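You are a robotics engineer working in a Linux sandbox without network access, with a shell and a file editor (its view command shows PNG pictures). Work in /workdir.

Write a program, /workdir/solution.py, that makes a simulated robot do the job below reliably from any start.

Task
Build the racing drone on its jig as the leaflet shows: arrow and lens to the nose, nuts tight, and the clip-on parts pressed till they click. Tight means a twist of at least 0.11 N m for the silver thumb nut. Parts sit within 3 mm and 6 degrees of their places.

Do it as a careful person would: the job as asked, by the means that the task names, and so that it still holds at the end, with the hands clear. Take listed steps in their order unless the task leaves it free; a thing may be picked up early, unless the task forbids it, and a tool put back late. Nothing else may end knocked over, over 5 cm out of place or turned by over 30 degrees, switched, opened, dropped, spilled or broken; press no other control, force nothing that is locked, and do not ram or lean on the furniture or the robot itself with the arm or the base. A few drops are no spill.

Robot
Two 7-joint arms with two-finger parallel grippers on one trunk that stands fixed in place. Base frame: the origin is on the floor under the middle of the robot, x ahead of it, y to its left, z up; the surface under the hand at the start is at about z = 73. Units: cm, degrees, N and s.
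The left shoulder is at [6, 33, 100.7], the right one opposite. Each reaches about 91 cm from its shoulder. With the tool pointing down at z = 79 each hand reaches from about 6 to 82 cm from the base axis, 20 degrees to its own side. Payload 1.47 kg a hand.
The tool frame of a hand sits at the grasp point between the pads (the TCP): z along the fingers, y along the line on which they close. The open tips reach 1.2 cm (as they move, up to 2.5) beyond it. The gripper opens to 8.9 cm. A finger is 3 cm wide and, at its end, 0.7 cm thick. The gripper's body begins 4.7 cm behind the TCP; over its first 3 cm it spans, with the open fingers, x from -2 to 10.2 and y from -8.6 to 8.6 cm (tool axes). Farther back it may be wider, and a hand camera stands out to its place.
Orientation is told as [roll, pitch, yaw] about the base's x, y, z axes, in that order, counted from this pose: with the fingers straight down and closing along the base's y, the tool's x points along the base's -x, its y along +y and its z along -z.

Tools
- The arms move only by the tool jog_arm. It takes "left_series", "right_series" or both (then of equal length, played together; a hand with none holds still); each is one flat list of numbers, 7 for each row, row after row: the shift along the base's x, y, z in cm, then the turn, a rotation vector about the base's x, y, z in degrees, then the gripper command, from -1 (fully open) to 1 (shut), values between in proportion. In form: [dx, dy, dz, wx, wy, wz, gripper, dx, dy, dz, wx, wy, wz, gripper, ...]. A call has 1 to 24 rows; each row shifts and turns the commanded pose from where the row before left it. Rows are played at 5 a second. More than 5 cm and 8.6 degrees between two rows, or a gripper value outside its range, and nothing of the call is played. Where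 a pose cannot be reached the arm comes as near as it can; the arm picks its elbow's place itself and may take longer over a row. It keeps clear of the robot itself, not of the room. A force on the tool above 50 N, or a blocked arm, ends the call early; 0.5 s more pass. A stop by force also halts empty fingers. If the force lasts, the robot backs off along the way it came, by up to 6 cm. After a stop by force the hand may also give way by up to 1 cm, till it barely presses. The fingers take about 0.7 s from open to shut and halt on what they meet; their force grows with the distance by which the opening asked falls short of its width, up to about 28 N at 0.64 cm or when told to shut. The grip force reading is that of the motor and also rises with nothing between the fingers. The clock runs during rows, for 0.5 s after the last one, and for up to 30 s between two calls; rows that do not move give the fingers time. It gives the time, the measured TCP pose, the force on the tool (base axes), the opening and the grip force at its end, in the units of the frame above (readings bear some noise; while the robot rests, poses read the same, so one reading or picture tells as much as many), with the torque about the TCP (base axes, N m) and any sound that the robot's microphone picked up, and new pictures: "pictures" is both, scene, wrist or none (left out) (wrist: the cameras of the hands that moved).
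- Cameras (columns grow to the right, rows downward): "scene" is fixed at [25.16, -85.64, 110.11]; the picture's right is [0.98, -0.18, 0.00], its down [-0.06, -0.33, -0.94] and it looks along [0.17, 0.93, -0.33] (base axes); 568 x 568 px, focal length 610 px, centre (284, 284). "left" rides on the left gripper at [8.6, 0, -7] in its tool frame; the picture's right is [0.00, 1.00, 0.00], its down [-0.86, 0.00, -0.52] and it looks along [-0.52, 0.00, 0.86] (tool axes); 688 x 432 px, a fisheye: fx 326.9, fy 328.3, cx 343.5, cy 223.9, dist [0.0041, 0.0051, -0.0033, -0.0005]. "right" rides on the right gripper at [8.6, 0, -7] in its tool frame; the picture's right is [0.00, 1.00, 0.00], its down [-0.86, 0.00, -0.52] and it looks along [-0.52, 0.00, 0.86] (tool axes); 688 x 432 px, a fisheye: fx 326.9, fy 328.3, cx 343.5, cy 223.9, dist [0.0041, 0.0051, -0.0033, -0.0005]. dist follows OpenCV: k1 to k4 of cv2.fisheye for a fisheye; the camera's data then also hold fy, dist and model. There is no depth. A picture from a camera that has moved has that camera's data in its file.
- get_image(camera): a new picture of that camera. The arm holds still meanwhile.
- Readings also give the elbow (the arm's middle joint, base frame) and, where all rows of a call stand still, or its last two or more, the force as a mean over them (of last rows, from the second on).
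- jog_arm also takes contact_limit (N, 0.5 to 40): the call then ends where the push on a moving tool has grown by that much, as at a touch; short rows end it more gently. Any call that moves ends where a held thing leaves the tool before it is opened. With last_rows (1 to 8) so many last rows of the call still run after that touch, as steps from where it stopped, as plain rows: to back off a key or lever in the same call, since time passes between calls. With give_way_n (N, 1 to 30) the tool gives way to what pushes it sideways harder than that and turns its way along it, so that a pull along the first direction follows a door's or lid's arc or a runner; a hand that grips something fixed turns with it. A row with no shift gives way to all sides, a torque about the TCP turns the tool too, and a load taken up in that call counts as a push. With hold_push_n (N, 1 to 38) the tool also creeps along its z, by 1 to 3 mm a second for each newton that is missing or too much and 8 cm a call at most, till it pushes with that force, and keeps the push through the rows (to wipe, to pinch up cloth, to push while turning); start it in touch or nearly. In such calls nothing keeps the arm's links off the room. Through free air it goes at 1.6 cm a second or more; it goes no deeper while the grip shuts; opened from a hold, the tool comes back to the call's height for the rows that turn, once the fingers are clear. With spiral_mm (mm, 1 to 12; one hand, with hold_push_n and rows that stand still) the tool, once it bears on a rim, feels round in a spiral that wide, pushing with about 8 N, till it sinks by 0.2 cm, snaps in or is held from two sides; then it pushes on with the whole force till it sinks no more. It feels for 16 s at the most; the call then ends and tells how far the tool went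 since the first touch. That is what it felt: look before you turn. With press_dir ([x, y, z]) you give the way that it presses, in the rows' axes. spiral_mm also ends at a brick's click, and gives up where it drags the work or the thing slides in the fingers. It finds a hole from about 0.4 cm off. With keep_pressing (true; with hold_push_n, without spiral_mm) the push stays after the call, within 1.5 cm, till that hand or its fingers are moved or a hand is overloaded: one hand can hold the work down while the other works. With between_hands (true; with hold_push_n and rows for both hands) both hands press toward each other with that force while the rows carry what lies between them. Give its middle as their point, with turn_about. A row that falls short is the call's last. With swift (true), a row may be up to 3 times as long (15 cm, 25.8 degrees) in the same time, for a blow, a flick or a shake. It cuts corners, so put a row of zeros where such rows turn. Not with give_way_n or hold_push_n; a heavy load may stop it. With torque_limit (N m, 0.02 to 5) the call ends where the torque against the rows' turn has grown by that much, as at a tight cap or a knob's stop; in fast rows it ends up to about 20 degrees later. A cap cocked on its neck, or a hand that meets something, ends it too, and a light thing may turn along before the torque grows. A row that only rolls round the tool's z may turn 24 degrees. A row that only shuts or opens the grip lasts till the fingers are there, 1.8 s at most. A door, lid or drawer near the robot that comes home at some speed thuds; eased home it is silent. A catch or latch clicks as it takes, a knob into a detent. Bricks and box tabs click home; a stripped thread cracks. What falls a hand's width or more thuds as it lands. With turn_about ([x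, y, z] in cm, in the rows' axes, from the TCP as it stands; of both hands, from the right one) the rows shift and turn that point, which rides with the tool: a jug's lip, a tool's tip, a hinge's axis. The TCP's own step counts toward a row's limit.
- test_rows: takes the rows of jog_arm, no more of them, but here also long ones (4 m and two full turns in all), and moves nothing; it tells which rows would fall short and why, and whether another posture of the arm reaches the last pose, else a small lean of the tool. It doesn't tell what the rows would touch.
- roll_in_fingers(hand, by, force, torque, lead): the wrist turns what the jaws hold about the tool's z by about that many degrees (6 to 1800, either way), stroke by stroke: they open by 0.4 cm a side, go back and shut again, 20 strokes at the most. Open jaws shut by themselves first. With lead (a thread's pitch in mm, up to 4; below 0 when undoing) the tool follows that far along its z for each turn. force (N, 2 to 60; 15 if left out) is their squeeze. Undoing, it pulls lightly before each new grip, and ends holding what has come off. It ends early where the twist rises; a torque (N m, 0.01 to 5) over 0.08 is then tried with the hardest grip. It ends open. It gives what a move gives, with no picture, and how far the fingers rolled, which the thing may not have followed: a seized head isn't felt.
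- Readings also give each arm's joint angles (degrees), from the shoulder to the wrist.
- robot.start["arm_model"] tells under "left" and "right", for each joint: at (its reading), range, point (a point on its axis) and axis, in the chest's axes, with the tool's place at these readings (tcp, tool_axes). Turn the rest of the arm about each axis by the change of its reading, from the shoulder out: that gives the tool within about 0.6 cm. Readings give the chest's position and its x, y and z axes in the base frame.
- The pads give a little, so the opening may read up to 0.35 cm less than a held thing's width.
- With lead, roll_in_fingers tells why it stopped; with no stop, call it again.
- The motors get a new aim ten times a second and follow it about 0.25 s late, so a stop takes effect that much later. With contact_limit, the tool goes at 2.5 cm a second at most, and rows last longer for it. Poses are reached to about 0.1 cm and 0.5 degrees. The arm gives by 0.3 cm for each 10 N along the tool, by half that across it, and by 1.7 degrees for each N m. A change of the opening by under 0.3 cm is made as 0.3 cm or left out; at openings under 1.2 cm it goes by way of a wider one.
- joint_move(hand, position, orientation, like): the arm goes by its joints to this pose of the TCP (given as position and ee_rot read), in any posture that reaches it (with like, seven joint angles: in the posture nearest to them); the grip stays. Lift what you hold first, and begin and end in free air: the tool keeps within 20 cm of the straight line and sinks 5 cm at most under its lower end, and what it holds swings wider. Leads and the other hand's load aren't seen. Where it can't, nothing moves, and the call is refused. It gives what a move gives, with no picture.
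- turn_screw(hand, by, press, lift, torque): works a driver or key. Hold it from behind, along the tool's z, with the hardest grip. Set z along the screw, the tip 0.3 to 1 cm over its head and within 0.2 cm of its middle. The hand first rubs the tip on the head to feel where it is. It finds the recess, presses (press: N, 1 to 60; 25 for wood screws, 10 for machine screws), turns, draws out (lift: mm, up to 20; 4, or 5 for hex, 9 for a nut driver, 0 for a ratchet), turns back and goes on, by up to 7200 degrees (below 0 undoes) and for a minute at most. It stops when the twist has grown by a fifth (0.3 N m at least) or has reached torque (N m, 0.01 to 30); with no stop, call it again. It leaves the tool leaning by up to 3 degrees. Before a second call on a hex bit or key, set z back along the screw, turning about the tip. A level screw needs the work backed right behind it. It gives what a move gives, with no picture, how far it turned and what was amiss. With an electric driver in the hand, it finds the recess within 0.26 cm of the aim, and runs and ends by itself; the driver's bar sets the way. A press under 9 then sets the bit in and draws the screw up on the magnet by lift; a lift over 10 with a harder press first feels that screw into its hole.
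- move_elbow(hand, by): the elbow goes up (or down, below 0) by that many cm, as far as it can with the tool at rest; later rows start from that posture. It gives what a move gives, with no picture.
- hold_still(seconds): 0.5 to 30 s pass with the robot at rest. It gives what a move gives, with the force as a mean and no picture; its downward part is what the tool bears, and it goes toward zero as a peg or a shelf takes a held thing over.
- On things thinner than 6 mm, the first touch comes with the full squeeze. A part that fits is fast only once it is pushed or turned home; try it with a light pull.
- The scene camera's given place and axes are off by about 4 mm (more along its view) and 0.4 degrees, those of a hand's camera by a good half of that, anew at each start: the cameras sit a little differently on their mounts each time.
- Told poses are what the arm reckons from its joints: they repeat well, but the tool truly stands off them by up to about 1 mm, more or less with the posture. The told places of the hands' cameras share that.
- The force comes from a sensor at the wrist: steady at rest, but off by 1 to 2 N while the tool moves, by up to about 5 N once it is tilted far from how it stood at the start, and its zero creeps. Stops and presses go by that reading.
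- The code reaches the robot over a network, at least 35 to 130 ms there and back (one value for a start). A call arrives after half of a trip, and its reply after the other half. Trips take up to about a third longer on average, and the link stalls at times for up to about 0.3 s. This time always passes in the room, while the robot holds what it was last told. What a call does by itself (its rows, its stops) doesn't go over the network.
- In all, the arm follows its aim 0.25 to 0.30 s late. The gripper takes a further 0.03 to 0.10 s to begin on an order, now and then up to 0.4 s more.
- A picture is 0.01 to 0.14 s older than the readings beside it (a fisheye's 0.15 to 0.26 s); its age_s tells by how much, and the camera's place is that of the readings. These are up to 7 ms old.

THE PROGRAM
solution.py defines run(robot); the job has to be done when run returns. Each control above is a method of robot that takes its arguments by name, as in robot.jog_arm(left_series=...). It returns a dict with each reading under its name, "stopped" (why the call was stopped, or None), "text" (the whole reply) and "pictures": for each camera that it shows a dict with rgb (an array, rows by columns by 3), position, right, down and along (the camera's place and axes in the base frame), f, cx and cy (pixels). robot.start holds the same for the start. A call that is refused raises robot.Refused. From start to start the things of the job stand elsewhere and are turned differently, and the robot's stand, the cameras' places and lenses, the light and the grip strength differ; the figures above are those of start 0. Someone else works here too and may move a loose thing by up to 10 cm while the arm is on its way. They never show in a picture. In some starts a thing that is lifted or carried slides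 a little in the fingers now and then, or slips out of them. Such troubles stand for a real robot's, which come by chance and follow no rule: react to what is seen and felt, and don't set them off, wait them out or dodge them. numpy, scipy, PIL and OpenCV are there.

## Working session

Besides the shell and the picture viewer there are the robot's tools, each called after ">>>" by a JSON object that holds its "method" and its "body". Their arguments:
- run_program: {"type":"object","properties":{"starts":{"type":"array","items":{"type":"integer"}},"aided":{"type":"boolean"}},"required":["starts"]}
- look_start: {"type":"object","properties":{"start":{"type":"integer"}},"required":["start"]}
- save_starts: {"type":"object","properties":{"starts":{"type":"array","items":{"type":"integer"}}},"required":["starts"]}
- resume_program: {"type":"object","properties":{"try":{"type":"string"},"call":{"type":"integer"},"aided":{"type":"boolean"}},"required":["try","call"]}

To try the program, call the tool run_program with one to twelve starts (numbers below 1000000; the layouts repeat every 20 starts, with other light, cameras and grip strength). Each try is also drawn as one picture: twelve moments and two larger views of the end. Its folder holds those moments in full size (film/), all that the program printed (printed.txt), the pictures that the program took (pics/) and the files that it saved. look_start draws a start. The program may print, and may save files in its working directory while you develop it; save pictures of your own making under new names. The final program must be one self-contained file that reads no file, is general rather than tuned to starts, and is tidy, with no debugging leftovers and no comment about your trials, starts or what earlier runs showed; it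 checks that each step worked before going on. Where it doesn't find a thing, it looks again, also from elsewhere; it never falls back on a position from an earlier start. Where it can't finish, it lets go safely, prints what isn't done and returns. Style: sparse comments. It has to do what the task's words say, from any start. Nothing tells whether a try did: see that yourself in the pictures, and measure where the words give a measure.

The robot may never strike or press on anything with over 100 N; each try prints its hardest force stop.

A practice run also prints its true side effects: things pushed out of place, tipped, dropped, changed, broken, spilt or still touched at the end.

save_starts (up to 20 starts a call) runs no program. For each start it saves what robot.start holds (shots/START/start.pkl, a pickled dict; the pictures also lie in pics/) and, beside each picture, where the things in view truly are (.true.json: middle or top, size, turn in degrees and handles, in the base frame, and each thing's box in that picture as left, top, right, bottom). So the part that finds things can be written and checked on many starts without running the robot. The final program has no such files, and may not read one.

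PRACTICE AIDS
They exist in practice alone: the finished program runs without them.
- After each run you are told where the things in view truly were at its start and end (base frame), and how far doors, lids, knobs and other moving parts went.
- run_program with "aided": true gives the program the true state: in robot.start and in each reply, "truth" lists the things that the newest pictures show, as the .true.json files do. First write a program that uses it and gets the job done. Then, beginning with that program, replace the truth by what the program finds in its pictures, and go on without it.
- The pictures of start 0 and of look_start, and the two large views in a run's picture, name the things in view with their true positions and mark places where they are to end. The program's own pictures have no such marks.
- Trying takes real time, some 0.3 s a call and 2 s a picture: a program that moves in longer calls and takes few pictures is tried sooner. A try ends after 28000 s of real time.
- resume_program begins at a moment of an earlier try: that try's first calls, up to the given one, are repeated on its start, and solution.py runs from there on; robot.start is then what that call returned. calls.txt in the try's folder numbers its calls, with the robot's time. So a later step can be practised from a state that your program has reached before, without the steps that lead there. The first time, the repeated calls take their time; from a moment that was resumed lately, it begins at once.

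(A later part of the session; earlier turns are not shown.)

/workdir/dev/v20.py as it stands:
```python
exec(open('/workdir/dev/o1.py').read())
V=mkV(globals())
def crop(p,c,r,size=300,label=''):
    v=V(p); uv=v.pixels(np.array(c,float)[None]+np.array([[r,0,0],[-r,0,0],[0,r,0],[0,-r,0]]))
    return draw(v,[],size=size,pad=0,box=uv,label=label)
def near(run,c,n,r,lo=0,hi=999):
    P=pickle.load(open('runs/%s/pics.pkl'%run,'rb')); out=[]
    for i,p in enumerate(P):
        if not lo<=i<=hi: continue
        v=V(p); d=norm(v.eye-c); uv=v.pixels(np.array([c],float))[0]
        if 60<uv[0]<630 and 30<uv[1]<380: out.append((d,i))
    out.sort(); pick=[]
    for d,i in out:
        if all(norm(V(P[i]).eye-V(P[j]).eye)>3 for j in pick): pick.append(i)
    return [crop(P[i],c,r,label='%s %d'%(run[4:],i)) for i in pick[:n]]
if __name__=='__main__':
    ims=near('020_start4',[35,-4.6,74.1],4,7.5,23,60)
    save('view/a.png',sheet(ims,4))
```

```bash
cd /workdir && cat src/d_motion.py; cat dev/h_base.py dev/h_e2.py dev/h_t1.py
```

```text
# ---------------------------------------------------------------- the robot

class Trouble(Exception):
    """A step didn't go as planned; the caller looks again and tries anew."""


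def split_turn(T):
    """The tool's yaw, and the rotation vector by which it leans."""
    axis = np.cross(-Z, T[:3, 2])
    lean = unit(axis) * np.degrees(np.arctan2(norm(axis), -T[2, 2]))
    return yaw_of(rot(-lean) @ T[:3, :3] @ DOWN), lean


class Arm:
    """An arm's kinematics."""

    def __init__(self, start, side):
        model = start['arm_model'][side]
        chest = frame_of(start['chest position'], start['chest axes'])
        self.at, self.limits = np.array(model['at'], float), np.array(model['range'], float)
        self.points, self.axes = carry(chest, model['point']), unit(np.array(model['axis']) @ chest[:3, :3].T)
        self.tcp = chest @ frame_of(model['tcp'], model['tool_axes'])
        self.shoulder = self.points[0]
        self.bases = np.array([carry(chest, start['arm_model'][s]['point'][0])[:2] for s in ('left', 'right')])

    def forward(self, joints):
        R, t = np.eye(3), np.zeros(3)
        points, axes = np.zeros((2, 7, 3))
        for i, turn in enumerate(rot(self.axes * (joints - self.at)[:, None])):
            points[i], axes[i] = R @ self.points[i] + t, R @ self.axes[i]
            R, t = R @ turn, t + R @ (self.points[i] - turn @ self.points[i])
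        return pose(t, R) @ self.tcp, points, axes

    def bearing(self, T):
        return float(np.degrees(np.arctan2(*(T[:3, 3] - self.shoulder)[1::-1])))

    def distance(self, T):
        return norm((T[:3, 3] - self.shoulder)[:2])

    def twist(self, T):
        """How far the camera's side of the hand is turned away from straight outward."""
        return wrap(split_turn(T)[0] - 180 - self.bearing(T))

    def posture(self, T):
        """The joint angles, with the elbow straight above, that reach the pose; None if there are none."""
        joints = np.array([self.bearing(T) * np.sign(self.axes[0, 2]), 20, 0, 100, 0, 60,
                           -self.twist(T) * np.sign(self.axes[6] @ self.tcp[:3, 2])])
        free = [0, 1, 3, 4, 5, 6]
        for _ in range(30):
            now, points, axes = self.forward(joints)
            miss = np.r_[T[:3, 3] - now[:3, 3], 20 * np.radians(rotvec(T[:3, :3] @ now[:3, :3].T))]
            if np.abs(miss).max() < 0.03:
                inside = (joints > self.limits[:, 0] + 6) & (joints < self.limits[:, 1] - 6)
                return joints if inside.all() else None
            J = np.vstack([np.cross(axes, now[:3, 3] - points).T, 20 * axes.T])[:, free]
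            step = np.degrees(J.T @ np.linalg.solve(J @ J.T + 0.5 * np.eye(6), miss))
            joints[free] += step * min(1, 25 / np.abs(step).max())
        return None

    def reaches(self, T):
        wrist = carry(T, [[0, 0, 0], [0, 0, -27]])[:, None, :2]
        return (np.linalg.norm(wrist - self.bases, axis=-1).min() > 16 and abs(self.twist(T)) < 163
                and self.distance(T) < 88 and self.posture(shifted(T, heading(self.bearing(T)) * 1.5)) is not None)

    def path(self, start, goal):
        """Poses from start to goal, one for each row; the wrist turns the way that its range allows."""
        (yaw, lean), (end_yaw, end_lean) = split_turn(start), split_turn(goal)
        turn = wrap(end_yaw - yaw)
        if abs(turn) > 20:
            turn = self.twist(goal) - self.twist(start) + wrap(self.bearing(goal) - self.bearing(start))
        shift = goal[:3, 3] - start[:3, 3]
        count = int(max(norm(shift) / 3.5, (abs(turn) + norm(end_lean - lean)) / 7.5)) + 1
        nearest = min(25, self.distance(start), self.distance(goal))
        poses = []
        for s in np.arange(1, count + 1) / count:
            T = pose(start[:3, 3] + s * shift, rot(lean + s * (end_lean - lean)) @ tool(yaw + s * turn))
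            poses.append(shifted(T, heading(self.bearing(T)) * max(nearest - self.distance(T), 0)))
        return poses


class Hand(Arm):
    """An arm with its gripper and camera. aim is the commanded pose; load is the held part, in the tool's frame."""

    def __init__(self, robot, readings, side):
        super().__init__(robot.start, side)
        self.robot, self.readings, self.side = robot, readings, side
        self.aim, self.order = self.T, self.gap
        self.load, self.width, self.clicks = None, 0.0, 0
        picture = robot.start['pictures'][side]
        self.mount = inv(self.T) @ frame_of(picture['position'], [picture[k] for k in ('right', 'down', 'along')])

    def read(self, name):
        return np.array(self.readings[f'{self.side}_{name}'], float)

    @property
    def T(self):
        turn = Rotation.from_euler('xyz', self.read('ee_rot'), degrees=True).as_matrix()
        return pose(self.read('position'), turn @ DOWN)

    @property
    def gap(self):
        return float(self.read('finger_gap'))

    def bulk(self, gap=None):
        """Points that bound the hand and its load, in the tool's frame."""
        parts = [fingers(self.gap if gap is None else gap).corners, BODY.cloud]
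        return np.vstack(parts + ([carry(self.load.T, self.load.kind.shape.corners)] if self.load else []))

    def call(self, name, **arguments):
        try:
            reply = getattr(self.robot, name)(**arguments)
        except self.robot.Refused as refusal:
            raise Trouble(f'{name} was refused: {refusal}') from refusal
        self.readings.update(reply)
        self.clicks += any(sound in str(reply.get('heard')) for sound in ('snap', 'click'))
        return reply

    def series(self, poses):
        way = [self.aim] + poses
        grip = np.clip(1 - 2 * self.order / WIDEST, -1, 1)
        rows = [np.r_[b[:3, 3] - a[:3, 3], rotvec(b[:3, :3] @ a[:3, :3].T), grip] for a, b in zip(way, way[1:])]
        return {self.side + '_series': np.ravel(rows).tolist()}

    def can_follow(self, poses):
        try:
            return 'fall short' not in self.robot.test_rows(**self.series(poses[::-1][::len(poses) // 24 + 1][::-1]))['text']
        except self.robot.Refused:
            return True

    def play(self, poses, **options):
        """Plays one row for each pose; tells whether they ran to their end."""
        rows = []
        for a, b in zip([self.aim] + poses, poses):
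            step = offset(a, b)
            count = int(max(norm(step[:3]) / 4.8, norm(step[3:]) / 8.4)) + 1
            rows += [nudged(a, step * k / count) for k in range(1, count)] + [b]
        for first in range(0, len(rows), 24):
            part = rows[first:first + 24]
            stopped = self.call('jog_arm', **self.series(part), **options)['stopped']
            self.aim = part[-1]
            if stopped or 'hold_push_n' in options:
                self.aim = shifted(self.aim, Z * (self.T[2, 3] - self.aim[2, 3]))
            miss = offset(self.aim, self.T)
            short = norm(miss[:3]) > 0.5 or norm(miss[3:]) > 3
            if short:
                self.aim = self.T
            if self.load and (self.gap < 0.7 * self.width or 'left the tool' in (stopped or '')):
                name, self.load = self.load.kind.name, None
                raise Trouble(f'the {name} slipped out of the fingers')
            if stopped or short:
                return False
        return True

    def follow(self, poses, rest=1, **options):
        return self.play(poses + poses[-1:] * rest, **options)

    def go(self, goal, **options):
        return self.follow(self.path(self.aim, goal), **options)

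    def settle(self, goal, point=np.zeros(3), within=0.07):
        """Goes to the goal, and corrects by halves until this point of the tool's frame is close."""
        for _ in range(4):
            if not self.go(goal, rest=2):
                return False
            miss = carry(goal, point) - carry(self.T, point)
            if norm(miss * [1, 1, 0.4]) < within and norm(offset(self.T, goal)[3:]) < 0.7:
                return True
            self.aim = nudged(self.aim, offset(self.aim, self.T) * (0.8 if norm(miss) > 0.2 else 0.5))
        return self.go(goal)

    def lower(self, depth, marks, limit):
        """Goes straight down until it touches, slowly near the marked depths; tells whether it touched."""
        poses, done = [], 0.0
        while done < depth:
            done = min(done + (0.13 if any(-0.6 < done - mark < 0.3 for mark in marks) else 0.45), depth)
            poses.append(shifted(self.aim, -Z * done))
        return not self.play(poses, contact_limit=limit)

    def press(self, force):
        """Presses down; aiming a little inward offsets the way the arm gives, so that the push is straight."""
        way = unit(-Z - 0.25 * heading(self.bearing(self.aim)))
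        self.play([self.aim] * 12, hold_push_n=force, press_dir=way.tolist())

    def feel_in(self):
        self.play([self.aim] * 12, hold_push_n=10, press_dir=[0, 0, -1], spiral_mm=3)
        self.aim = self.T

    def jump(self, goal):
        """Goes by the joints, which also brings the elbow back to its best place."""
        joints = self.posture(goal)
        angles = Rotation.from_matrix(goal[:3, :3] @ DOWN).as_euler('xyz', degrees=True)
        try:
            reply = self.call('joint_move', hand=self.side, position=goal[:3, 3].tolist(), orientation=angles.tolist(),
                              **({} if joints is None else {'like': joints.tolist()}))
        except Trouble:
            return False
        self.aim = self.T if reply['stopped'] else goal
        return not reply['stopped']

    def open(self, gap):
        self.order, self.load = min(gap, WIDEST), None
        self.play([self.aim] * 2)

    def shut(self):
        self.order = 0.0
        self.play([self.aim] * 2)

    def look(self):
        picture = self.robot.get_image(camera=self.side)['pictures'][self.side]
        return View(picture, self)
import pickle, time, io, sys, traceback
np.set_printoptions(precision=2,suppress=True,linewidth=190)
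PICS=[]; TAG=['']; CALLS=[0]
LOG=open('log.txt','w')
def say(*a):
    s=' '.join(str(x) for x in a); LOG.write('# '+s+'\n'); LOG.flush()
def look(self):
    p=self.robot.get_image(camera=self.side)['pictures'][self.side]; CALLS[0]+=1
    p=dict(p,tcp=self.T[:3,3],R=self.T[:3,:3],gap=self.gap,hand=self.side,tag=TAG[0],mount=self.mount.copy(),q=self.read('joint angles'),call=CALLS[0],load=self.load and (self.load.kind.name,self.load.T.copy())); PICS.append(p)
    v=View(p,self); v.index=len(PICS)-1; LOG.write('%d pic %d\n'%(CALLS[0],v.index))
    return v
Hand.look=look; Hand.force=property(lambda s:s.read("force"))
_call=Hand.call
def call(self,name,**k):
    try: r=_call(self,name,**k); CALLS[0]+=1
    except Trouble as e:
        say('REFUSED',name,str(e)[:300]); raise
    LOG.write('%d %s %s %s -> %s %s F%s M%s gap %.2f %s\n'%(CALLS[0],self.side,name,{a:(b if 'series' not in a else len(b)//7) for a,b in k.items() if a not in('like','orientation','position','hand')},self.T[:3,3],self.read('ee_rot'),self.force,self.read('moment'),self.gap,(r.get('stopped') or '')[:200].replace('; the commanded pose now lies on the row\'s line, as far along as the tool got','').replace('the force on the tool changed by as much as was asked','TOUCH')))
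    t=[l for l in r['text'].split('\n') if l and not l.startswith(('left_','right_','chest','clock','stopped in')) and 'joints allow' not in l]
    if name=='roll_in_fingers' or 'heard' in r['text']: t.append(str({k:v for k,v in r.items() if not k.startswith(('left','right','chest','text','pic'))}))
    if t: LOG.write('    '+' | '.join(t)[:600]+'\n')
    LOG.flush()
    return r
Hand.call=call
def note(self,what,*a):
    if what=='refine': LOG.write('  refine %s %.2f sup %.2f %s %.1f\n'%(key(a[0].kind),a[0].score,a[1],a[0].place,yaw_of(a[0].lying)))
    elif what=='spot': say('spot',key(a[0].kind),'score %.2f sup %.2f'%(a[0].score,a[1]),a[0].place,'%.1f'%yaw_of(a[0].lying),*(['%s:%.2f/%.2f'%(key(o[1].kind).split('#')[-1],o[0],o[1].score) for o in a[2][1:]] if a[0].kind.name in self.upset else []))
    elif what=='touch': say('touch %.2f'%a[1],a[2])
    elif what=='grip': say('grip gap %.2f'%a[0].gap,offset(a[2],a[1]))
    else: say(what,*['sup %.2f/%d'%(x.support,x.count) if isinstance(x,Fit) else x for x in a])
Bench.note=note
def key(k): return k.name+('' if k not in GRIPS or rests(k.name)[0] is k else '#%d'%rests(k.name,True).index(k))
def kinds():
    ks=[v for v in globals().values() if isinstance(v,Kind)]+list(ARMS.values())+list(PROPELLERS.values())
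    return {key(k):k for k in ks+list(GRIPS)}
def dump(b,name):
    th=lambda t:(key(t.kind),t.T,t.score)
    d=dict(upset=b.upset,calls=CALLS[0],readings={k:v for k,v in b.readings.items() if k!='pictures'},level=b.level,jig=b.jig.T,active=b.active and b.active.side,
      loose=[th(t) for t in b.loose],built=[th(t) for t in b.built],fixed=[th(t) for t in b.fixed],parts=[b.built.index(s.part) if s.part else None for s in b.steps],
      table={k:(v.solids if k=='leaflet' else v) for k,v in vars(b.table).items()},
      hands=[{k:(v and th(v) if k=='load' else v) for k,v in vars(h).items() if k not in('robot','readings','reply')} for h in b.hands])
    pickle.dump(d,open(name,'wb')); say('STATE',name,'call',CALLS[0])
def undump(robot,name):
    d=pickle.load(open(name,'rb')); K=kinds(); th=lambda t:Thing(K[t[0]],t[1],t[2])
    b=Bench.__new__(Bench); b.readings=d['readings']; b.level=d['level']; b.jig=Thing(JIG,d['jig']); b.hands=[]; CALLS[0]=d['calls']
    if robot: b.readings.update({k:v for k,v in robot.start.items() if k!='pictures'})
    for hd in d['hands']:
        h=Hand.__new__(Hand); vars(h).update(hd); h.robot=robot; h.readings=b.readings; h.load=hd['load'] and th(hd['load']); b.hands.append(h)
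    b.active=next((h for h in b.hands if h.side==d['active']),None)
    b.loose,b.built,b.fixed=[[th(t) for t in d[k]] for k in('loose','built','fixed')]
    b.steps=leaflet_steps(); b.tried=[]; b.upset=d.get('upset',set())
    for s,i in zip(b.steps,d['parts']): s.part=None if i is None else b.built[i]
    b.table=Table.__new__(Table); vars(b.table).update(d['table']); L=Shape(); L.solids=d['table']['leaflet']; b.table.leaflet=L
    return b
RESUME=None; UPTO=19
_B=Bench; _start=Bench.start; _complete=Bench.complete; _run=run
def start(self):
    if not RESUME: _start(self); dump(self,'s0.pkl')
def complete(self,step):
    i=self.steps.index(step)
    if step.part or i>=UPTO: return
    _complete(self,step); dump(self,'s%d.pkl'%(i+1))
Bench.start=start; Bench.complete=complete
def run(robot):
    global Bench
    t0=time.time()
    if RESUME: Bench=lambda robot:undump(robot,RESUME)
    try: _run(robot)
    except Exception: print(traceback.format_exc()[-500:]); say('CRASH',traceback.format_exc())
    finally:
        import resource; say('RSS',resource.getrusage(resource.RUSAGE_SELF).ru_maxrss//1024,'cpu %.0f'%time.process_time()); pickle.dump(PICS,open('pics.pkl','wb'))
def look(self,_l=Hand.look):
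    g=self.robot.get_image; box=[]
    class R:
        Refused=self.robot.Refused
        def get_image(s,**k): r=g(**k); box.append(r); return r
    keep=self.robot; self.robot=R()
    try: v=_l(self)
    finally: self.robot=keep
    tr=box[0].get('truth') or []
    tr=tr.get('things',[]) if isinstance(tr,dict) else tr
    PICS[-1]['truth']=tr
    for x in tr:
        if WATCH[0] and WATCH[0] in str(x.get('name')) and (x.get('tilt',0)>5): LOG.write('  truth %s %s yaw %s tilt %s\n'%(x['name'],x.get('centre'),x.get('yaw'),x.get('tilt')))
    return v
WATCH=[None]; Hand.look=look
def upset(b,name,axis,angle,h):
    step=next(s for s in b.steps if s.kind.name==name); WATCH[0]=name.split()[-1]; b.tried=[]
    thing=min((t for t in b.loose if t.kind.name==name and not t.kind.better),key=lambda t:norm(t.place-[45,0,73]))
    for _ in range(3):
        _,hand,grip,_=b.holds(thing,True)[0]; place=b.clearing(hand,thing,grip,thing.kind,step)
        if b.pick(hand,thing,grip,place[1]): break
    T=place[1]; tip=pose((0,0,2.3)); opts=[]
    for yaw,sg in product(range(0,360,30),(1,-1) if axis is X else (1,)):
        T2=pose(T[:3,3],rot(Z*yaw)@T[:3,:3])@tip@pose(turn=rot(axis*angle*sg))@inv(tip); T2=shifted(T2,Z*(h-b.height(T2,hand.bulk())))
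        if b.room(hand,T2,grip.width+2,b.others(None))>.3: opts.append((b.effort(hand,T2),yaw+sg*angle/99,T2))
    T2=min(opts,key=lambda o:o[:2])[2]; say('UPSET',name,axis,angle,h,T2[:3,3])
    b.travel(hand,T2); hand.open(hand.width+2); b.let_go(hand); where=carry(T2,[0,0,2]); b.upset.add(name); b.survey()
    for _ in range(5):
        t=min((t for t in b.loose if t.kind.name==name),key=lambda t:norm(t.middle-where)-50*bool(t.kind.better))
        try:
            ok=b.spot(b.look_aslant(t.middle),t); say('NOW',key(t.kind),ok)
            if not ok: raise Trouble('lost')
            if not t.kind.better: return
            n=len(b.loose)
            if not b.prepare(t,step): say('NO WAY'); return
            where=b.loose[-1].middle
        except Trouble as e:
            say('TROUBLE',e)
            if not b.set_aside(b.active): b.survey()
def run(robot):
    b=Bench(robot); rng=np.random.default_rng(int(abs(robot.start['left_position'][0]*1000)))
    try:
        b.start(); dump(b,'s0.pkl')
        plans=[('red arm',X,rng.choice([-1,1])*rng.uniform(61,68),1.0),('nut',Y,rng.uniform(36,48),rng.uniform(1.5,5)),('blue arm',X,rng.choice([-1,1])*rng.uniform(61,68),1.0),('nut',X,rng.uniform(40,56),rng.uniform(2,8)),('camera pod',Y,50,2.0),('deck',Y,56,1.)]
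        for p in plans:
            try: upset(b,*p)
            except Exception:
                say('CRASH',traceback.format_exc()); b.set_aside(b.active); b.survey()
        b.finish()
    finally: pickle.dump(PICS,open('pics.pkl','wb'))
```

```bash
cd /workdir && cat src/c_sight.py
```

```text
# ---------------------------------------------------------------- finding things

CHROMA = np.array([[2, -1, -1], [0, 3 ** 0.5, -3 ** 0.5]], np.float32).T / 6 ** 0.5
TABLE_TINT = np.array([0.094, 0.092], np.float32)
HUES = {'red': (5, 15), 'orange': (35, 8), 'yellow': (53, 7), 'golden': (48, 18), 'green': (125, 40),
        'blue': (-138, 26), 'purple': (-80, 22)}


def ramp(x, low, high):
    return np.clip((x - low) / (high - low), 0, 1)


def blurred(image, sigma):
    return cv2.GaussianBlur(image, (0, 0), sigma)


def unhidden(view):
    """The pixels that show neither the hand nor the lens's rim."""
    mask = np.zeros(view.rgb.shape[:2], np.uint8)
    cv2.circle(mask, tuple(int(c) for c in view.centre), 315, 1, -1)
    mask[395:] = 0
    for _, _, corners in fingers(view.gap).solids:
        hull = cv2.convexHull(np.int32(view.pixels(carry(view.tcp, corners))))
        cv2.fillConvexPoly(mask, hull, 0)
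    return cv2.erode(mask, np.ones((15, 15), np.uint8)).astype(np.float32)


def colour_maps(view, level):
    """For each named colour, how much each pixel looks like it, judged against the table around it."""
    seen = unhidden(view)
    image = np.dstack([view.logs.mean(-1), view.logs @ CHROMA])
    small = cv2.resize(image, None, fx=0.25, fy=0.25, interpolation=cv2.INTER_AREA)
    uv = np.dstack(np.meshgrid(np.arange(small.shape[1]), np.arange(small.shape[0]))) * 4 + 1.5
    rays = view.rays(uv)
    ground = view.eye + rays * ((level - view.eye[2]) / np.minimum(rays[..., 2:], -0.01))
    usable = (sample(seen, uv) > 0.9) & (np.abs(ground[..., :2] - [55, 5]) < [35, 62]).all(-1)
    usable = usable if usable.sum() > 300 else sample(seen, uv) > 0.9
    values = small[usable]
    values = values[values[:, 0] > np.percentile(values[:, 0], 85) - 0.5]
    votes = values[::len(values) // 300 + 1]
    alike = (np.abs(votes[:, None, 1:] - votes[:, 1:]).max(-1) < 0.025).sum(1)
    common = votes[alike > 0.2 * alike.max()]
    warmth = common[:, 1:] @ TABLE_TINT
    table = np.median(common[warmth > np.percentile(warmth, 85) - 0.002], 0)
    local = np.broadcast_to(table, small.shape)
    for tolerance in ([0.45, 0.028, 0.028], [0.15, 0.025, 0.025]):
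        weight = (usable & (np.abs(small - local) < tolerance).all(-1)).astype(np.float32)
        local = (blurred(small * weight[..., None], 12) + 0.01 * table) / (blurred(weight, 12) + 0.01)[..., None]
    image = image - cv2.resize(local, image.shape[1::-1])
    light, tint = image[..., 0], image[..., 1:] + TABLE_TINT
    strength, hue = np.linalg.norm(tint, axis=-1), np.degrees(np.arctan2(tint[..., 1], tint[..., 0]))
    maps = {name: ramp(strength, 0.17, 0.3) * ramp(np.abs(wrap(hue - mid)), width + 10, width)
            for name, (mid, width) in HUES.items()}
    smooth = blurred(image[..., 1:], 1.0)
    plain = ramp(np.linalg.norm(smooth, axis=-1), 0.11, 0.06)
    maps.update(dark=ramp(light, -0.5, -0.85) * ramp(strength, 0.45, 0.25), light=ramp(light, -0.5, -0.1),
                plain=plain * ramp(light, -0.9, -0.6), bare=plain * ramp(np.abs(light), 0.3, 0.18),
                pale=ramp(smooth @ TABLE_TINT / (TABLE_TINT @ TABLE_TINT), -0.15, -0.55) * ramp(light, -0.8, -0.5)
                * ramp(strength, 0.3, 0.2), level=light, seen=seen)
    return {name: np.float16(m * seen) for name, m in maps.items()}


class Plan:
    """The colours of one or more views, laid out on the table's plane or on planes above it."""

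    def __init__(self, views, level, middle, reach, cell):
        for view in views:
            view.maps = view.maps or colour_maps(view, level)
        self.views, self.level, self.cell = views, level, cell
        steps = np.arange(-int(reach / cell), int(reach / cell) + 1) * cell
        self.xy = np.stack(np.meshgrid(steps, steps, indexing='ij'), -1) + middle[:2]
        self.sources, self.layers = {}, {}

    def source(self, z):
        if z not in self.sources:
            points = np.dstack([self.xy, np.full(self.xy.shape[:2], self.level + z)])
            uvs = [view.pixels(points).astype(np.float32) for view in self.views]
            weights = np.ones((1, 1, 1), np.float32)
            if len(uvs) > 1:
                weights = np.float32([sample(np.float32(view.maps['seen']), uv)
                                      * unit(view.eye - points)[..., 2] ** 12 for view, uv in zip(self.views, uvs)])
                weights /= weights.sum(0) + 1e-4
            self.sources[z] = list(zip(self.views, uvs, weights))
        return self.sources[z]

    def layer(self, colour, z=0.0):
        if (colour, z) not in self.layers:
            if colour[0] == '-':
                out = self.layer('seen', z) - self.layer(colour[1:], z)
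            elif colour == 'odd':
                out = np.maximum(self.layer('-plain', z), self.layer('pale', z))
            elif colour in ('pit', 'crease'):
                width, low, high = (0.9, 0.1, 0.45) if colour == 'pit' else (3.0, 0.05, 0.3)
                light = self.layer('level', z)
                depth = ndimage.grey_closing(light, int(width / self.cell) | 1) - light
                out = ramp(ndimage.maximum_filter(depth, int(0.2 / self.cell) | 1), low, high)
            else:
                out = sum(w * cv2.remap(np.float32(view.maps[colour]), uv, None, cv2.INTER_LINEAR)
                          for view, uv, w in self.source(z))
            self.layers[colour, z] = out
        return self.layers[colour, z]

    def match(self, spots, yaws, least):
        """The (score, pose) of each place where these spots show their colours."""
        pad = int(max(np.linalg.norm(points[:, :2], axis=1).max() for _, points in spots) / self.cell) + 2
        n = len(self.xy) - 2 * pad
        best, angles = np.zeros((2, n, n), np.float32)
        for yaw in yaws:
            score = np.ones((n, n), np.float32)
            for colour, points in spots:
                total = np.zeros((n, n), np.float32)
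                cells = np.rint(carry(pose(turn=yaw), points)[:, :2] / self.cell).astype(int) + pad
                for (i, j), z in zip(cells, points[:, 2]):
                    total += self.layer(colour, z)[i:i + n, j:j + n]
                score *= total / len(points)
            angles[score > best] = yaw
            best = np.maximum(best, score)
        xy, found = self.xy[pad:-pad, pad:-pad], []
        best += 0.02 * blurred(best, 1.5)
        while best.max() > least and len(found) < 15:
            cell = np.unravel_index(best.argmax(), best.shape)
            found.append((float(best[cell]), pose([*xy[cell], self.level], float(angles[cell]))))
            best[np.linalg.norm(xy - xy[cell], axis=-1) < 1.6] = 0
        return found

    def find(self, kind, least=0.2, yaws=None):
        return [Thing(kind, T @ kind.lies, score)
                for score, T in self.match(kind.spots, yaws or np.arange(0.0, kind.period, 7.5), least)]


class Thing:
    def __init__(self, kind, T, score=1.0):
        self.kind, self.T, self.score = kind, T, score
        self.view = self.home = None

    @property
    def cloud(self):
        return carry(self.T, self.kind.shape.cloud)

    @property
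    def lying(self):
        return self.T @ inv(self.kind.lies)

    @property
    def middle(self):
        return self.cloud.mean(0)

    @property
    def place(self):
        return self.lying[:3, 3]


def sightings(views, level, kinds):
    """Each thing that the views suggest, the likeliest first."""
    found = []
    for view in views:
        height = view.eye[2] - level
        plan = Plan([view], level, view.eye, height, 0.2)
        for thing in (thing for kind in kinds for thing in plan.find(kind)):
            thing.score *= 1 - 0.25 * norm(thing.place[:2] - view.eye[:2]) / height
            thing.view = view
            found.append(thing)
    return sorted(found, key=lambda thing: -thing.score)


class Table:
    """Where the table is bare, and where the leaflet stands, from views of all of it."""

    def __init__(self, views, level, jig):
        self.level = level
        self.update(views)
        labels, _ = ndimage.label(ndimage.binary_opening(self.bare, iterations=3))
        top = labels == 1 + np.argmax(np.bincount(labels.ravel(), minlength=2)[1:])
        self.rim = cv2.convexHull(np.float32(self.xy[top]))[:, 0]
        self.leaflet = self.find_leaflet(Plan(views, level, carry(jig, [-22, 0, 0]), 45, 0.25), jig)

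    def update(self, views):
        plan = Plan(views, self.level, np.array([58.0, 4.0]), 76, 0.4)
        self.xy, self.cell, self.bare = plan.xy, plan.cell, plan.layer('plain') > 0.5

    def vacate(self, thing):
        self.bare |= ndimage.binary_dilation(self.footprint([thing]), iterations=4)

    def space(self, things):
        """How far each cell is from the table's rim and from all that lies on it."""
        free = self.bare & self.within(self.xy, 1.0) & ~self.footprint(things)
        return ndimage.distance_transform_edt(free) * self.cell

    def find_leaflet(self, plan, jig):
        """Finds the shadow along the leaflet's foot, and takes the leaflet as a wedge that leans back from it."""
        along = np.arange(-20.5, 21, 1.0)
        spots = [('crease', dots([0], along, 0)), ('plain', dots([1.5, 2.5], along[::2], 0)),
                 ('-crease', dots([0], [-23.5, -22.5, 22.5, 23.5], 0)), ('-bare', dots([-3, -5, -7], along[::2], 0))]
        found = [T for _, T in plan.match(spots, yaw_of(jig) + np.arange(-30, 30.1, 1.0), 0.05)
                 if carry(inv(jig), T[:3, 3])[0] < -13]
        foot, half = (found[0], 22.5) if found else (jig @ pose((-19, 0, 0)), 35)
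        return Shape().block([[0.3, -1], [0.3, 0], [-13.5, 29], [-45, 29], [-45, -1]], -half, half,
                             foot @ pose(turn=rot(X * 90)))

    def within(self, xy, margin):
        sides = unit(np.roll(self.rim, -1, 0) - self.rim)
        inward = np.c_[-sides[:, 1], sides[:, 0]]
        return (xy @ inward.T - (self.rim * inward).sum(1) > margin).all(-1)

    def cells(self, points):
        return np.clip(np.rint((points[..., :2] - self.xy[0, 0]) / self.cell), 0, len(self.xy) - 1).astype(np.int32)

    def footprint(self, things):
        mask = np.zeros(self.bare.shape, np.uint8)
        for thing in things:
            for _, _, corners in thing.kind.shape.solids:
                cv2.fillConvexPoly(mask, cv2.convexHull(self.cells(carry(thing.T, corners))[:, ::-1].copy()), 1)
        return mask > 0

    def sort_out(self, found, wanted, taken):
        """Picks the wanted number of each kind, none of them on top of another."""
        things, mask = [], self.footprint(taken)
        for thing in found:
            if sum(t.kind.name == thing.kind.name for t in things) >= wanted[thing.kind.name]:
                continue
            core = carry(thing.lying, thing.kind.spots[0][1])
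            if (self.within(thing.place[:2], 0.5) and self.leaflet.clearance(thing.place[None])[0] > 0.5
                    and mask[tuple(self.cells(core).T)].mean() < 0.2):
                things.append(thing)
                mask |= ndimage.binary_dilation(self.footprint([thing]), iterations=2)
        return things
```

```bash
cd /workdir && cat src/a_core.py
```

```text
"""Builds the racing drone on its jig. Units: cm, degrees, N."""

from collections import Counter
from functools import lru_cache
from itertools import product

import cv2
import numpy as np
from scipy import ndimage
from scipy.optimize import least_squares
from scipy.spatial import ConvexHull
from scipy.spatial.transform import Rotation

X, Y, Z = np.eye(3)
DOWN = np.diag([-1.0, 1.0, -1.0])
CAMERA = np.array([8.6, 0.0, -7.0])
SIGHT = np.array([-0.5173, 0.0, 0.8558])
WIDEST = 8.88


# ---------------------------------------------------------------- geometry

def rot(vector):
    return Rotation.from_rotvec(np.asarray(vector, float), degrees=True).as_matrix()


def rotvec(matrix):
    return Rotation.from_matrix(matrix).as_rotvec(degrees=True)


def pose(place=(0, 0, 0), turn=None):
    """A 4x4 pose; turn is a matrix, or an angle about z."""
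    T = np.eye(4)
    T[:3, 3] = place
    if turn is not None:
        T[:3, :3] = rot(Z * turn) if np.isscalar(turn) else turn
    return T


def frame_of(place, axes):
    return pose(place, Rotation.from_matrix(np.array(axes, float).T).as_matrix())


def inv(T):
    return pose(-T[:3, :3].T @ T[:3, 3], T[:3, :3].T)


def carry(T, points):
    return np.asarray(points, float) @ T[:3, :3].T + T[:3, 3]


def shifted(T, by):
    return pose(T[:3, 3] + by, T[:3, :3])


def nudged(T, d):
    return T @ pose(d[:3], rot(d[3:6]))


def offset(A, B):
    """The six numbers that nudge A into B."""
    D = inv(A) @ B
    return np.r_[D[:3, 3], rotvec(D[:3, :3])]


def yaw_of(T):
    return float(np.degrees(np.arctan2(T[1, 0] - T[0, 1], T[0, 0] + T[1, 1])))


def tilt_of(T):
    return float(np.degrees(np.arccos(np.clip(T[2, 2], -1, 1))))


def wrap(angle, period=360.0):
    return (angle + period / 2) % period - period / 2


def heading(angle):
    return np.array([np.cos(np.radians(angle)), np.sin(np.radians(angle)), 0.0])


def norm(v):
    return float(np.linalg.norm(v))


def unit(v):
    return v / (np.linalg.norm(v, axis=-1, keepdims=True) + 1e-12)


def tool(yaw, pitch=0.0):
    """Tool axes; at yaw 0 the camera is on the robot's side and looks ahead."""
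    return rot(Z * yaw) @ rot(Y * pitch) @ DOWN


def tip_reach(gap):
    """How far the finger tips reach beyond the TCP at this opening."""
    return float(np.sqrt(5.5 ** 2 - (3.5465 - (WIDEST - gap) / 2) ** 2) - 3.02)


def rectangle(x0, x1, y0, y1):
    return np.array([[x1, y0], [x1, y1], [x0, y1], [x0, y0]], float)


def circle(radius, x=0.0, y=0.0, sides=24):
    a = (np.arange(sides) + 0.5) * 2 * np.pi / sides
    return np.c_[x + radius * 1.004 * np.cos(a), y + radius * 1.004 * np.sin(a)]


def rounded(corners, radius):
    corners = np.asarray(corners, float)
    out = []
    for a, b, c in zip(np.roll(corners, 1, 0), corners, np.roll(corners, -1, 0)):
        u, v = unit(a - b), unit(c - b)
        half = np.arccos(np.clip(u @ v, -1, 1)) / 2
        cut = min(radius / np.tan(half), 0.49 * norm(a - b), 0.49 * norm(c - b))
        w = np.sin(half)
        for s in np.linspace(0, 1, 4):
            k = np.array([(1 - s) ** 2, 2 * s * (1 - s) * w, s * s])
            out.append(k @ [b + u * cut, b, b + v * cut] / k.sum())
    return np.array(out)


def mirrored(quarter):
    """A full outline from its first quadrant, listed anticlockwise."""
    q = np.asarray(quarter, float)
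    return np.vstack([q, q[::-1] * [-1, 1], -q, q[::-1] * [1, -1]])


CORNERS = [(1, 1), (-1, 1), (-1, -1), (1, -1)]


class Shape:
    """Sampled edges of a rigid thing, and convex solids that hide what lies behind them."""

    def __init__(self, spacing=0.12):
        self.spacing = spacing
        self.rows, self.solids = [], []
        self._edges = self._cloud = None

    def edge(self, a, b, face1, face2, tone, crease=False):
        n = max(1, int(round(norm(b - a) / self.spacing)))
        share = norm(b - a) / n / self.spacing
        for s in (np.arange(n) + 0.5) / n:
            self.rows.append(np.r_[a + s * (b - a), unit(b - a), face1, face2, TONES.index(tone), crease, share])

    def prism(self, outline, z0, z1, tone, edges='tbv', solid=True, frame=np.eye(4)):
        """edges: t, b, v are the top, bottom and upright ones where they bound the picture of the body;
        c adds the top's rim where a side shows below it."""
        outline = np.asarray(outline, float)
        low, high = (carry(frame, np.c_[outline, np.full(len(outline), z)]) for z in (z0, z1))
        up = frame[:3, 2]
        sides = unit(np.cross(np.roll(low, -1, 0) - low, up))
        for i in range(len(outline)):
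            j = (i + 1) % len(outline)
            if 't' in edges:
                self.edge(high[i], high[j], up, sides[i], tone)
            if 'c' in edges:
                self.edge(high[i], high[j], up, sides[i], 'any', True)
            if 'b' in edges:
                self.edge(low[i], low[j], -up, sides[i], tone)
            if 'v' in edges and np.cross(sides[i - 1], sides[i]) @ up > 0:
                self.edge(low[i], high[i], sides[i - 1], sides[i], tone)
        if solid:
            normals = np.vstack([sides, up, -up])
            corners = np.vstack([low, high])
            self.solids.append((normals, (corners @ normals.T).max(0), corners))
        return self

    def block(self, outline, z0, z1, frame=np.eye(4)):
        return self.prism(outline, z0, z1, None, '', True, frame)

    def mark(self, outline, z, tone, frame=np.eye(4)):
        """A flat patch, or the mouth of a hole, on a face that looks along z."""
        p = carry(frame, np.c_[outline, np.full(len(outline), z)])
        up = frame[:3, 2]
        for a, b in zip(p, np.roll(p, -1, 0)):
            self.edge(a, b, up, unit(np.cross(b - a, up)), tone, 2)
        return self

    def add(self, other, T=np.eye(4), edges=True):
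        R = T[:3, :3]
        if edges and other.rows:
            e = other.edges.copy()
            e[:, :12] = (e[:, :12].reshape(-1, 4, 3) @ R.T).reshape(-1, 12)
            e[:, :3] += T[:3, 3]
            self.rows += list(e)
        for normals, limits, corners in other.solids:
            self.solids.append((normals @ R.T, limits + normals @ R.T @ T[:3, 3], carry(T, corners)))
        return self

    @property
    def edges(self):
        if self._edges is None or len(self._edges) != len(self.rows):
            self._edges = np.array(self.rows)
        return self._edges

    @property
    def corners(self):
        return np.vstack([s[2] for s in self.solids])

    def hides(self, points, eye, grow=-0.02):
        """Which of the points are hidden from the eye."""
        hidden = np.zeros(len(points), bool)
        way = eye - points
        for normals, limits, _ in self.solids:
            room = limits + grow - points @ normals.T
            rate = way @ normals.T
            t = room / np.where(np.abs(rate) < 1e-9, 1e-9, rate)
            enter = np.where(rate < 0, t, 0).max(1)
            leave = np.where(rate >= 0, t, 1).min(1)
            hidden |= enter < leave
        return hidden

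    @property
    def cloud(self):
        """Points along the solids' edges, about half a centimetre apart."""
        if self._cloud is None:
            points = []
            for _, _, corners in self.solids:
                low, high = np.split(corners, 2)
                for a, b in zip(np.vstack([low, high, low]), np.vstack([np.roll(low, 1, 0), np.roll(high, 1, 0), high])):
                    points.append(np.linspace(a, b, int(min(norm(b - a) / 0.5, 12)) + 2))
            points = np.vstack(points)
            self._cloud = points[np.unique(np.rint(points / 0.15), axis=0, return_index=True)[1]]
        return self._cloud

    def settled(self, down):
        """The way down, and the origin's height, once the shape has come to rest after falling on this side."""
        middle = np.average([s[2].mean(0) for s in self.solids], 0, [ConvexHull(s[2]).volume for s in self.solids])
        planes = ConvexHull(self.corners).equations
        for _ in range(12):
            plane = planes[np.argmin(planes[:, :3] @ down / (planes @ np.r_[middle, 1]))]
            down = plane[:3]
        return down, -plane[3]

    def clearance(self, points):
        """About how far each point is from the solids; below 0 inside them."""
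        out = np.full(len(points), 99.0)
        for normals, limits, _ in self.solids:
            out = np.minimum(out, (points @ normals.T - limits).max(1))
        return out


# ---------------------------------------------------------------- pictures

# What sets a body off from its surroundings, as weights on log R, G, B.
CONTRASTS = {
    'dark': (-0.33, -0.34, -0.33), 'bright': (0.33, 0.34, 0.33), 'any': (0.33, 0.34, 0.33),
    'orange': (1.0, -0.3, -0.7), 'yellow': (0.5, 0.5, -1.0), 'green': (-0.5, 1.0, -0.5),
    'red': (1.0, -0.7, -0.3), 'blue': (-1.0, 0.0, 1.0), 'purple': (0.4, -1.0, 0.6), 'grey': (-3.0, 0.0, 3.0),
    'teal': (-1.0, 0.4, 0.2),
}
TONES = list(CONTRASTS)
WEIGHTS = np.array(list(CONTRASTS.values()), np.float32)


def sample(image, uv):
    flat = np.ascontiguousarray(uv, np.float32).reshape(-1, 2)
    count = len(flat)
    flat = np.pad(flat, ((0, -count % 512), (0, 0))).reshape(-1, 512, 2)
    out = cv2.remap(image, flat, None, cv2.INTER_LINEAR, borderMode=cv2.BORDER_REPLICATE)
    return out.reshape((-1,) + image.shape[2:])[:count].reshape(uv.shape[:-1] + image.shape[2:])


class View:
    """A hand camera's picture, with the tool's pose and the opening when it was taken."""

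    def __init__(self, picture, hand):
        self.rgb = np.asarray(picture['rgb'], np.float32)
        self.focal = np.array([picture['f'], picture['fy']], float)
        self.centre = np.array([picture['cx'], picture['cy']], float)
        self.bend = np.asarray(picture['dist'], float)
        self.hand, self.tcp, self.gap, self.maps = hand, hand.T, hand.gap, None
        self.logs = np.log(cv2.GaussianBlur(self.rgb, (0, 0), 0.6) + 14)

    @property
    def cam(self):
        return self.tcp @ self.hand.mount

    @property
    def eye(self):
        return self.cam[:3, 3]

    def pixels(self, points):
        p = (np.asarray(points, float) - self.eye) @ self.cam[:3, :3]
        r = np.hypot(p[..., 0], p[..., 1]) + 1e-12
        t = np.arctan2(r, p[..., 2])
        k, s = self.bend, np.minimum(t * t, 2.0)
        bent = t * (1 + s * (k[0] + s * (k[1] + s * (k[2] + s * k[3]))))
        return self.centre + self.focal * p[..., :2] * (bent / r)[..., None]

    def rays(self, uv):
        q = (np.asarray(uv, float) - self.centre) / self.focal
        bent = np.linalg.norm(q, axis=-1) + 1e-12
        k, t = self.bend, bent
        for _ in range(4):
            s = t * t
            t = bent / (1 + s * (k[0] + s * (k[1] + s * (k[2] + s * k[3]))))
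        return np.concatenate([q * (np.sin(t) / bent)[..., None], np.cos(t)[..., None]], -1) @ self.cam[:3, :3].T

    def shows(self, uv, border=4):
        h, w = self.rgb.shape[:2]
        return ((uv > border) & (uv < [w - 1 - border, h - 1 - border])).all(-1) & (
            np.linalg.norm(uv - self.centre, axis=-1) < 325)

    def colours(self, points):
        return sample(self.rgb, self.pixels(points))


class Outline:
    """The edges of a shape that one view can show, and how they move in it with the shape's pose."""

    def __init__(self, view, shape, T, screens=(), most=700):
        self.view, self.T = view, T
        e = shape.edges
        eye = carry(inv(T), view.eye)
        sight = unit(eye - e[:, :3])
        f1, f2 = (sight * e[:, 6:9]).sum(1), (sight * e[:, 9:12]).sum(1)
        e = e[np.choose(e[:, 13].astype(int), [f1 * f2 < 0, (f1 > 0.15) & (f2 > 0.25), f1 > 0.2])]
        e = e[view.shows(view.pixels(carry(T, e[:, :3])))]
        e = e[~shape.hides(e[:, :3], eye)]
        for screen, where, grow in screens:
            local = inv(where)
            e = e[~screen.hides(carry(local @ T, e[:, :3]), carry(local, view.eye), grow)]
        if len(e) > most:
            e = e[np.linspace(0, len(e) - 1, most).astype(int)]
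        self.points, self.tone, self.share = e[:, :3], e[:, 12].astype(int), e[:, 14]
        self.tangent = e[:, 3:6]
        self.outward = np.where(e[:, 13:14] == 2, e[:, 9:12], e[:, 6:9] + e[:, 9:12])
        self.place(T)

    def place(self, T):
        self.T = T
        self.uv = self.view.pixels(carry(T, self.points))
        step = np.stack([self.view.pixels(carry(T, self.points + 0.01 * a)) - self.uv for a in (X, Y, Z)], -1) / 0.01
        along = unit(np.einsum('nij,nj->ni', step, self.tangent))
        self.normal = np.c_[along[:, 1], -along[:, 0]]
        self.normal *= np.sign(np.einsum('ni,nij,nj->n', self.normal, step, self.outward) + 1e-9)[:, None]
        self.motion = np.concatenate([step, np.radians(np.cross(self.points[:, None], step))], -1)
        self.slope = np.einsum('ni,nij->nj', self.normal, self.motion)

    def contrast(self, uv, width):
        step = self.normal * width
        d = ((sample(self.view.logs, uv - step) - sample(self.view.logs, uv + step)) * WEIGHTS[self.tone]).sum(-1)
        return np.where(self.tone == TONES.index('any'), np.abs(d), d)

    def scores(self, nudges, width):
        """How well the edges match the picture after each of these small changes of pose."""
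        pick = np.einsum('nij,kj->kni', self.motion, nudges) + self.uv
        return (np.tanh(np.maximum(self.contrast(pick, width), -0.1) / 0.45) * self.share).sum(1)

    def measure(self, reach):
        """How far outside each model edge the picture's edge lies (pixels), and how much that counts."""
        steps = np.arange(-reach, reach + 0.01, 0.5)
        c = self.contrast(self.uv + steps[:, None, None] * self.normal, 1.0)
        peak = np.zeros_like(c, bool)
        peak[1:-1] = (c[1:-1] >= c[:-2]) & (c[1:-1] > c[2:])
        worth = np.where(peak, c, 0) * np.exp(-0.5 * (steps[:, None] / (0.7 * reach)) ** 2)
        best = worth.argmax(0)
        every = np.arange(len(best))
        strength = np.where(worth[best, every] > 0, c[best, every], 0)
        near = np.arange(-2, 2.01, 0.5)
        rgb = sample(self.view.rgb, self.uv + (steps[best] + near[:, None])[..., None] * self.normal)
        change = rgb[-2:].mean(0) - rgb[:2].mean(0)
        rise = np.maximum((np.diff(rgb, axis=0) * change).sum(-1), 0) ** 2
        fine = (rise * (near[1:, None] - 0.25)).sum(0) / (rise.sum(0) + 1e-9)
        return steps[best] + fine, np.clip((strength - 0.05) / 0.25, 0, 1) * self.share


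def search(outlines, spans, width):
    """The best change of pose on a grid; spans holds (reach, step) for each of its six numbers."""
    axes = [np.arange(-round(r / s), round(r / s) + 1) * s if r else [0.0] for r, s in spans]
    grid = np.stack(np.meshgrid(*axes, indexing='ij'), -1).reshape(-1, 6)
    total = np.concatenate([sum(o.scores(part, width) for o in outlines)
                            for part in np.array_split(grid, len(grid) // 1500 + 1)])
    reach = np.array([r or 1.0 for r, _ in spans])
    return grid[(total * (1 - 0.03 * ((grid / reach) ** 2).sum(1))).argmax()]


def flat(reach, turn):
    return [reach, reach, 0, 0, 0, turn]


class Fit:
    """The pose at which a shape's edges match the views, near a guess that is good to about sigma."""

    def __init__(self, shape, views, guess, sigma, screens=lambda view: (), start=None, reaches=(4, 3, 2.5, 2, 2, 2)):
        T = guess if start is None else start
        weight = np.r_[1 / np.asarray(sigma, float) ** 2, 1 / 0.3 ** 2]
        swell = 0.0
        self.T, self.cov = T, np.diag(np.square(sigma))
        self.support = self.likeness = self.count = 0.0
        for turn, reach in enumerate(reaches):
            if turn % 3 == 0:
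                self.outlines = [o for o in (Outline(v, shape, T, screens(v)) for v in views) if len(o.points)]
                if not self.outlines:
                    return
            for o in self.outlines:
                o.place(T)
            gaps, worth = np.hstack([o.measure(reach) for o in self.outlines])
            A = np.vstack([np.c_[o.slope, o.tone != TONES.index('any')] for o in self.outlines])
            prior = np.r_[offset(T, guess), 0]
            d = np.r_[np.zeros(6), swell]
            for _ in range(5):
                w = worth / (1 + ((gaps - A @ d) / (0.3 * reach)) ** 2) ** 2 * 0.6
                H = A.T @ (A * w[:, None]) + np.diag(weight)
                d = np.linalg.solve(H, A.T @ (w * gaps) + weight * prior)
            T, swell = nudged(T, d), d[6]
        share = np.hstack([o.share for o in self.outlines])
        self.T, self.count = T, float(share.sum())
        met = np.minimum(2 * worth, share) * (np.abs(gaps - A @ d) < 1.0)
        self.support = float(met.sum() / self.count)
        tone = np.hstack([o.tone for o in self.outlines])
        sizes = np.sqrt(np.bincount(tone, share)) + 1e-9
        self.likeness = float((np.bincount(tone, met) / sizes).sum() / sizes.sum())
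        self.cov = np.linalg.inv(H)[:6, :6]
```

```bash
cd /workdir && cat dev/v26.py; python dev/v26.py 023_start59 81 82 83 84 85 86; grep -n "step antenna" runs/023_start59/log.txt; cat dev/an.py; python dev/an.py 023 | head -60
```

```text
exec(open('/workdir/dev/v20.py').read().split("if __name__")[0])
run=sys.argv[1]; P=pickle.load(open('runs/%s/pics.pkl'%run,'rb')); b=undump(None,'runs/%s/s7.pkl'%run); ims=[]
for i in map(int,sys.argv[2:]):
    p=P[i]; v=V(p); T=v.tcp@p['load'][1]; load=Thing(ANTENNA,p['load'][1])
    print(i,offset(inv(GRIPS[ANTENNA][-2].T)@ANTENNA.lies,load.T)); b.see_load(v,load); T=v.tcp@load.T
    ims.append(draw(v,[Outline(v,ANTENNA.shape,T,b.screens(v),400)],size=400,pad=40,label=str(i)))
save('view/a.png',sheet(ims,3))
433:# step antenna left 50
523:# step antenna right 50
569:# step antenna left 50
import sys,re,glob
for r in sys.argv[1:]:
  for f in sorted(glob.glob('runs/%s_start*/log.txt'%r)):
    on=False; out=''
    for l in open(f):
        if l.startswith('# step'):
            on='antenna' in l
            if on: out+='\n'+f[5:16]+' '+l.split()[3][0]+l.split()[4]
        if l.startswith('# fetch'): on=False
        if not on: continue
        v=[float(x) for x in re.findall(r'-?\d+\.\d*',l)]
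        if l.startswith('# load'): out+=' {%.2f %+.2f t%.0f}'%(v[0],v[7]-v[0],v[12])
        if l.startswith('# lowered'): out+=' L(%.2f %.2f z%.2f)'%tuple(v[:3])
        if l.startswith('# felt'): out+=' F%.2f'%v[2]
        if l.startswith('# pressed'): out+=' P%s/%s'%tuple(l.split()[2:4])
        if l.startswith('# TROUBLE'): out+=' !'+l[22:35].strip()
    print(re.sub(r'(?<!\d)0\.','.',out[1:])[:900])
023_start40 l50 {.65 +.04 t1} {.56 +.08 t-2} L(-.01 -.00 z.61) {.62 +.14 t-4} L(.12 -.05 z.58) {.69 +.12 t-3} L(-.10 -.15 z.64) {.70 +.15 t-5} L(-.00 .09 z.53) {.71 +.16 t-5} L(-.01 -.16 z.62) {.70 +.14 t-5} L(.25 -.11 z.62) {.68 +.20 t-4} L(-.34 -.09 z.59) !won't go on
023_start40 l50 {.67 -.02 t-1} {.87 -.01 t-0} L(.02 -.01 z.35) F.02 P15/0 P24/1
023_start42 l50 {.81 +.04 t1} {.86 -.01 t1} L(.00 -.02 z.15) P15/1
023_start44 l50 {.81 -.05 t-1} {.86 -.01 t0} L(.05 .04 z.14) P15/1
023_start47 l50 {.75 +.03 t2} {.74 +.07 t-1} L(-.12 -.04 z.44) {.65 +.10 t0} L(.06 -.03 z.11) P15/1
023_start49 l50 {.77 +.02 t-2} {.80 -.02 t-1} L(.02 -.03 z.10) P15/1
023_start56 l50 {.75 +.06 t0} {.83 +.01 t1} L(.02 .02 z.44) {.83 +.00 t1} L(.12 -.06 z.17) P15/1
023_start57 l50 {.80 +.03 t-2} !slipped out o
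023_start57 l50 {.74 +.06 t-3} {.89 -.03 t-2} L(.08 .02 z.35) F-.03 P15/1
023_start59 l50 {.88 -.01 t-0} {.88 +.01 t1} L(-.04 -.01 z.50) {.60 -.01 t-0} L(.14 -.02 z.55) {.92 -.01 t-1} L(-.19 -.00 z.46) {.90 -.03 t-2} L(.01 .16 z.50) {.88 -.01 t-1} L(-.02 -.16 z.52) {.90 -.01 t-0} L(.23 -.17 z.49) {.88 +.00 t0} L(-.27 .01 z.53) !won't go on
023_start59 r50 {.78 +.03 t1} {.57 +.02 t-0} L(.02 -.03 z.43) {.89 +.00 t-1} L(.13 -.00 z.68) {.74 +.17 t0} !has slid in t
023_start59 l50 {.80 +.07 t2} {.88 +.00 t1} L(.03 -.03 z.36) F-.03 P15/1Traceback (most recent call last):
  File "/workdir/dev/v26.py", line 4, in <module>
    p=P[i]; v=V(p); T=v.tcp@p['load'][1]; load=Thing(ANTENNA,p['load'][1])
                            ~~~~~~~~~^^^
TypeError: 'NoneType' object is not subscriptable
```

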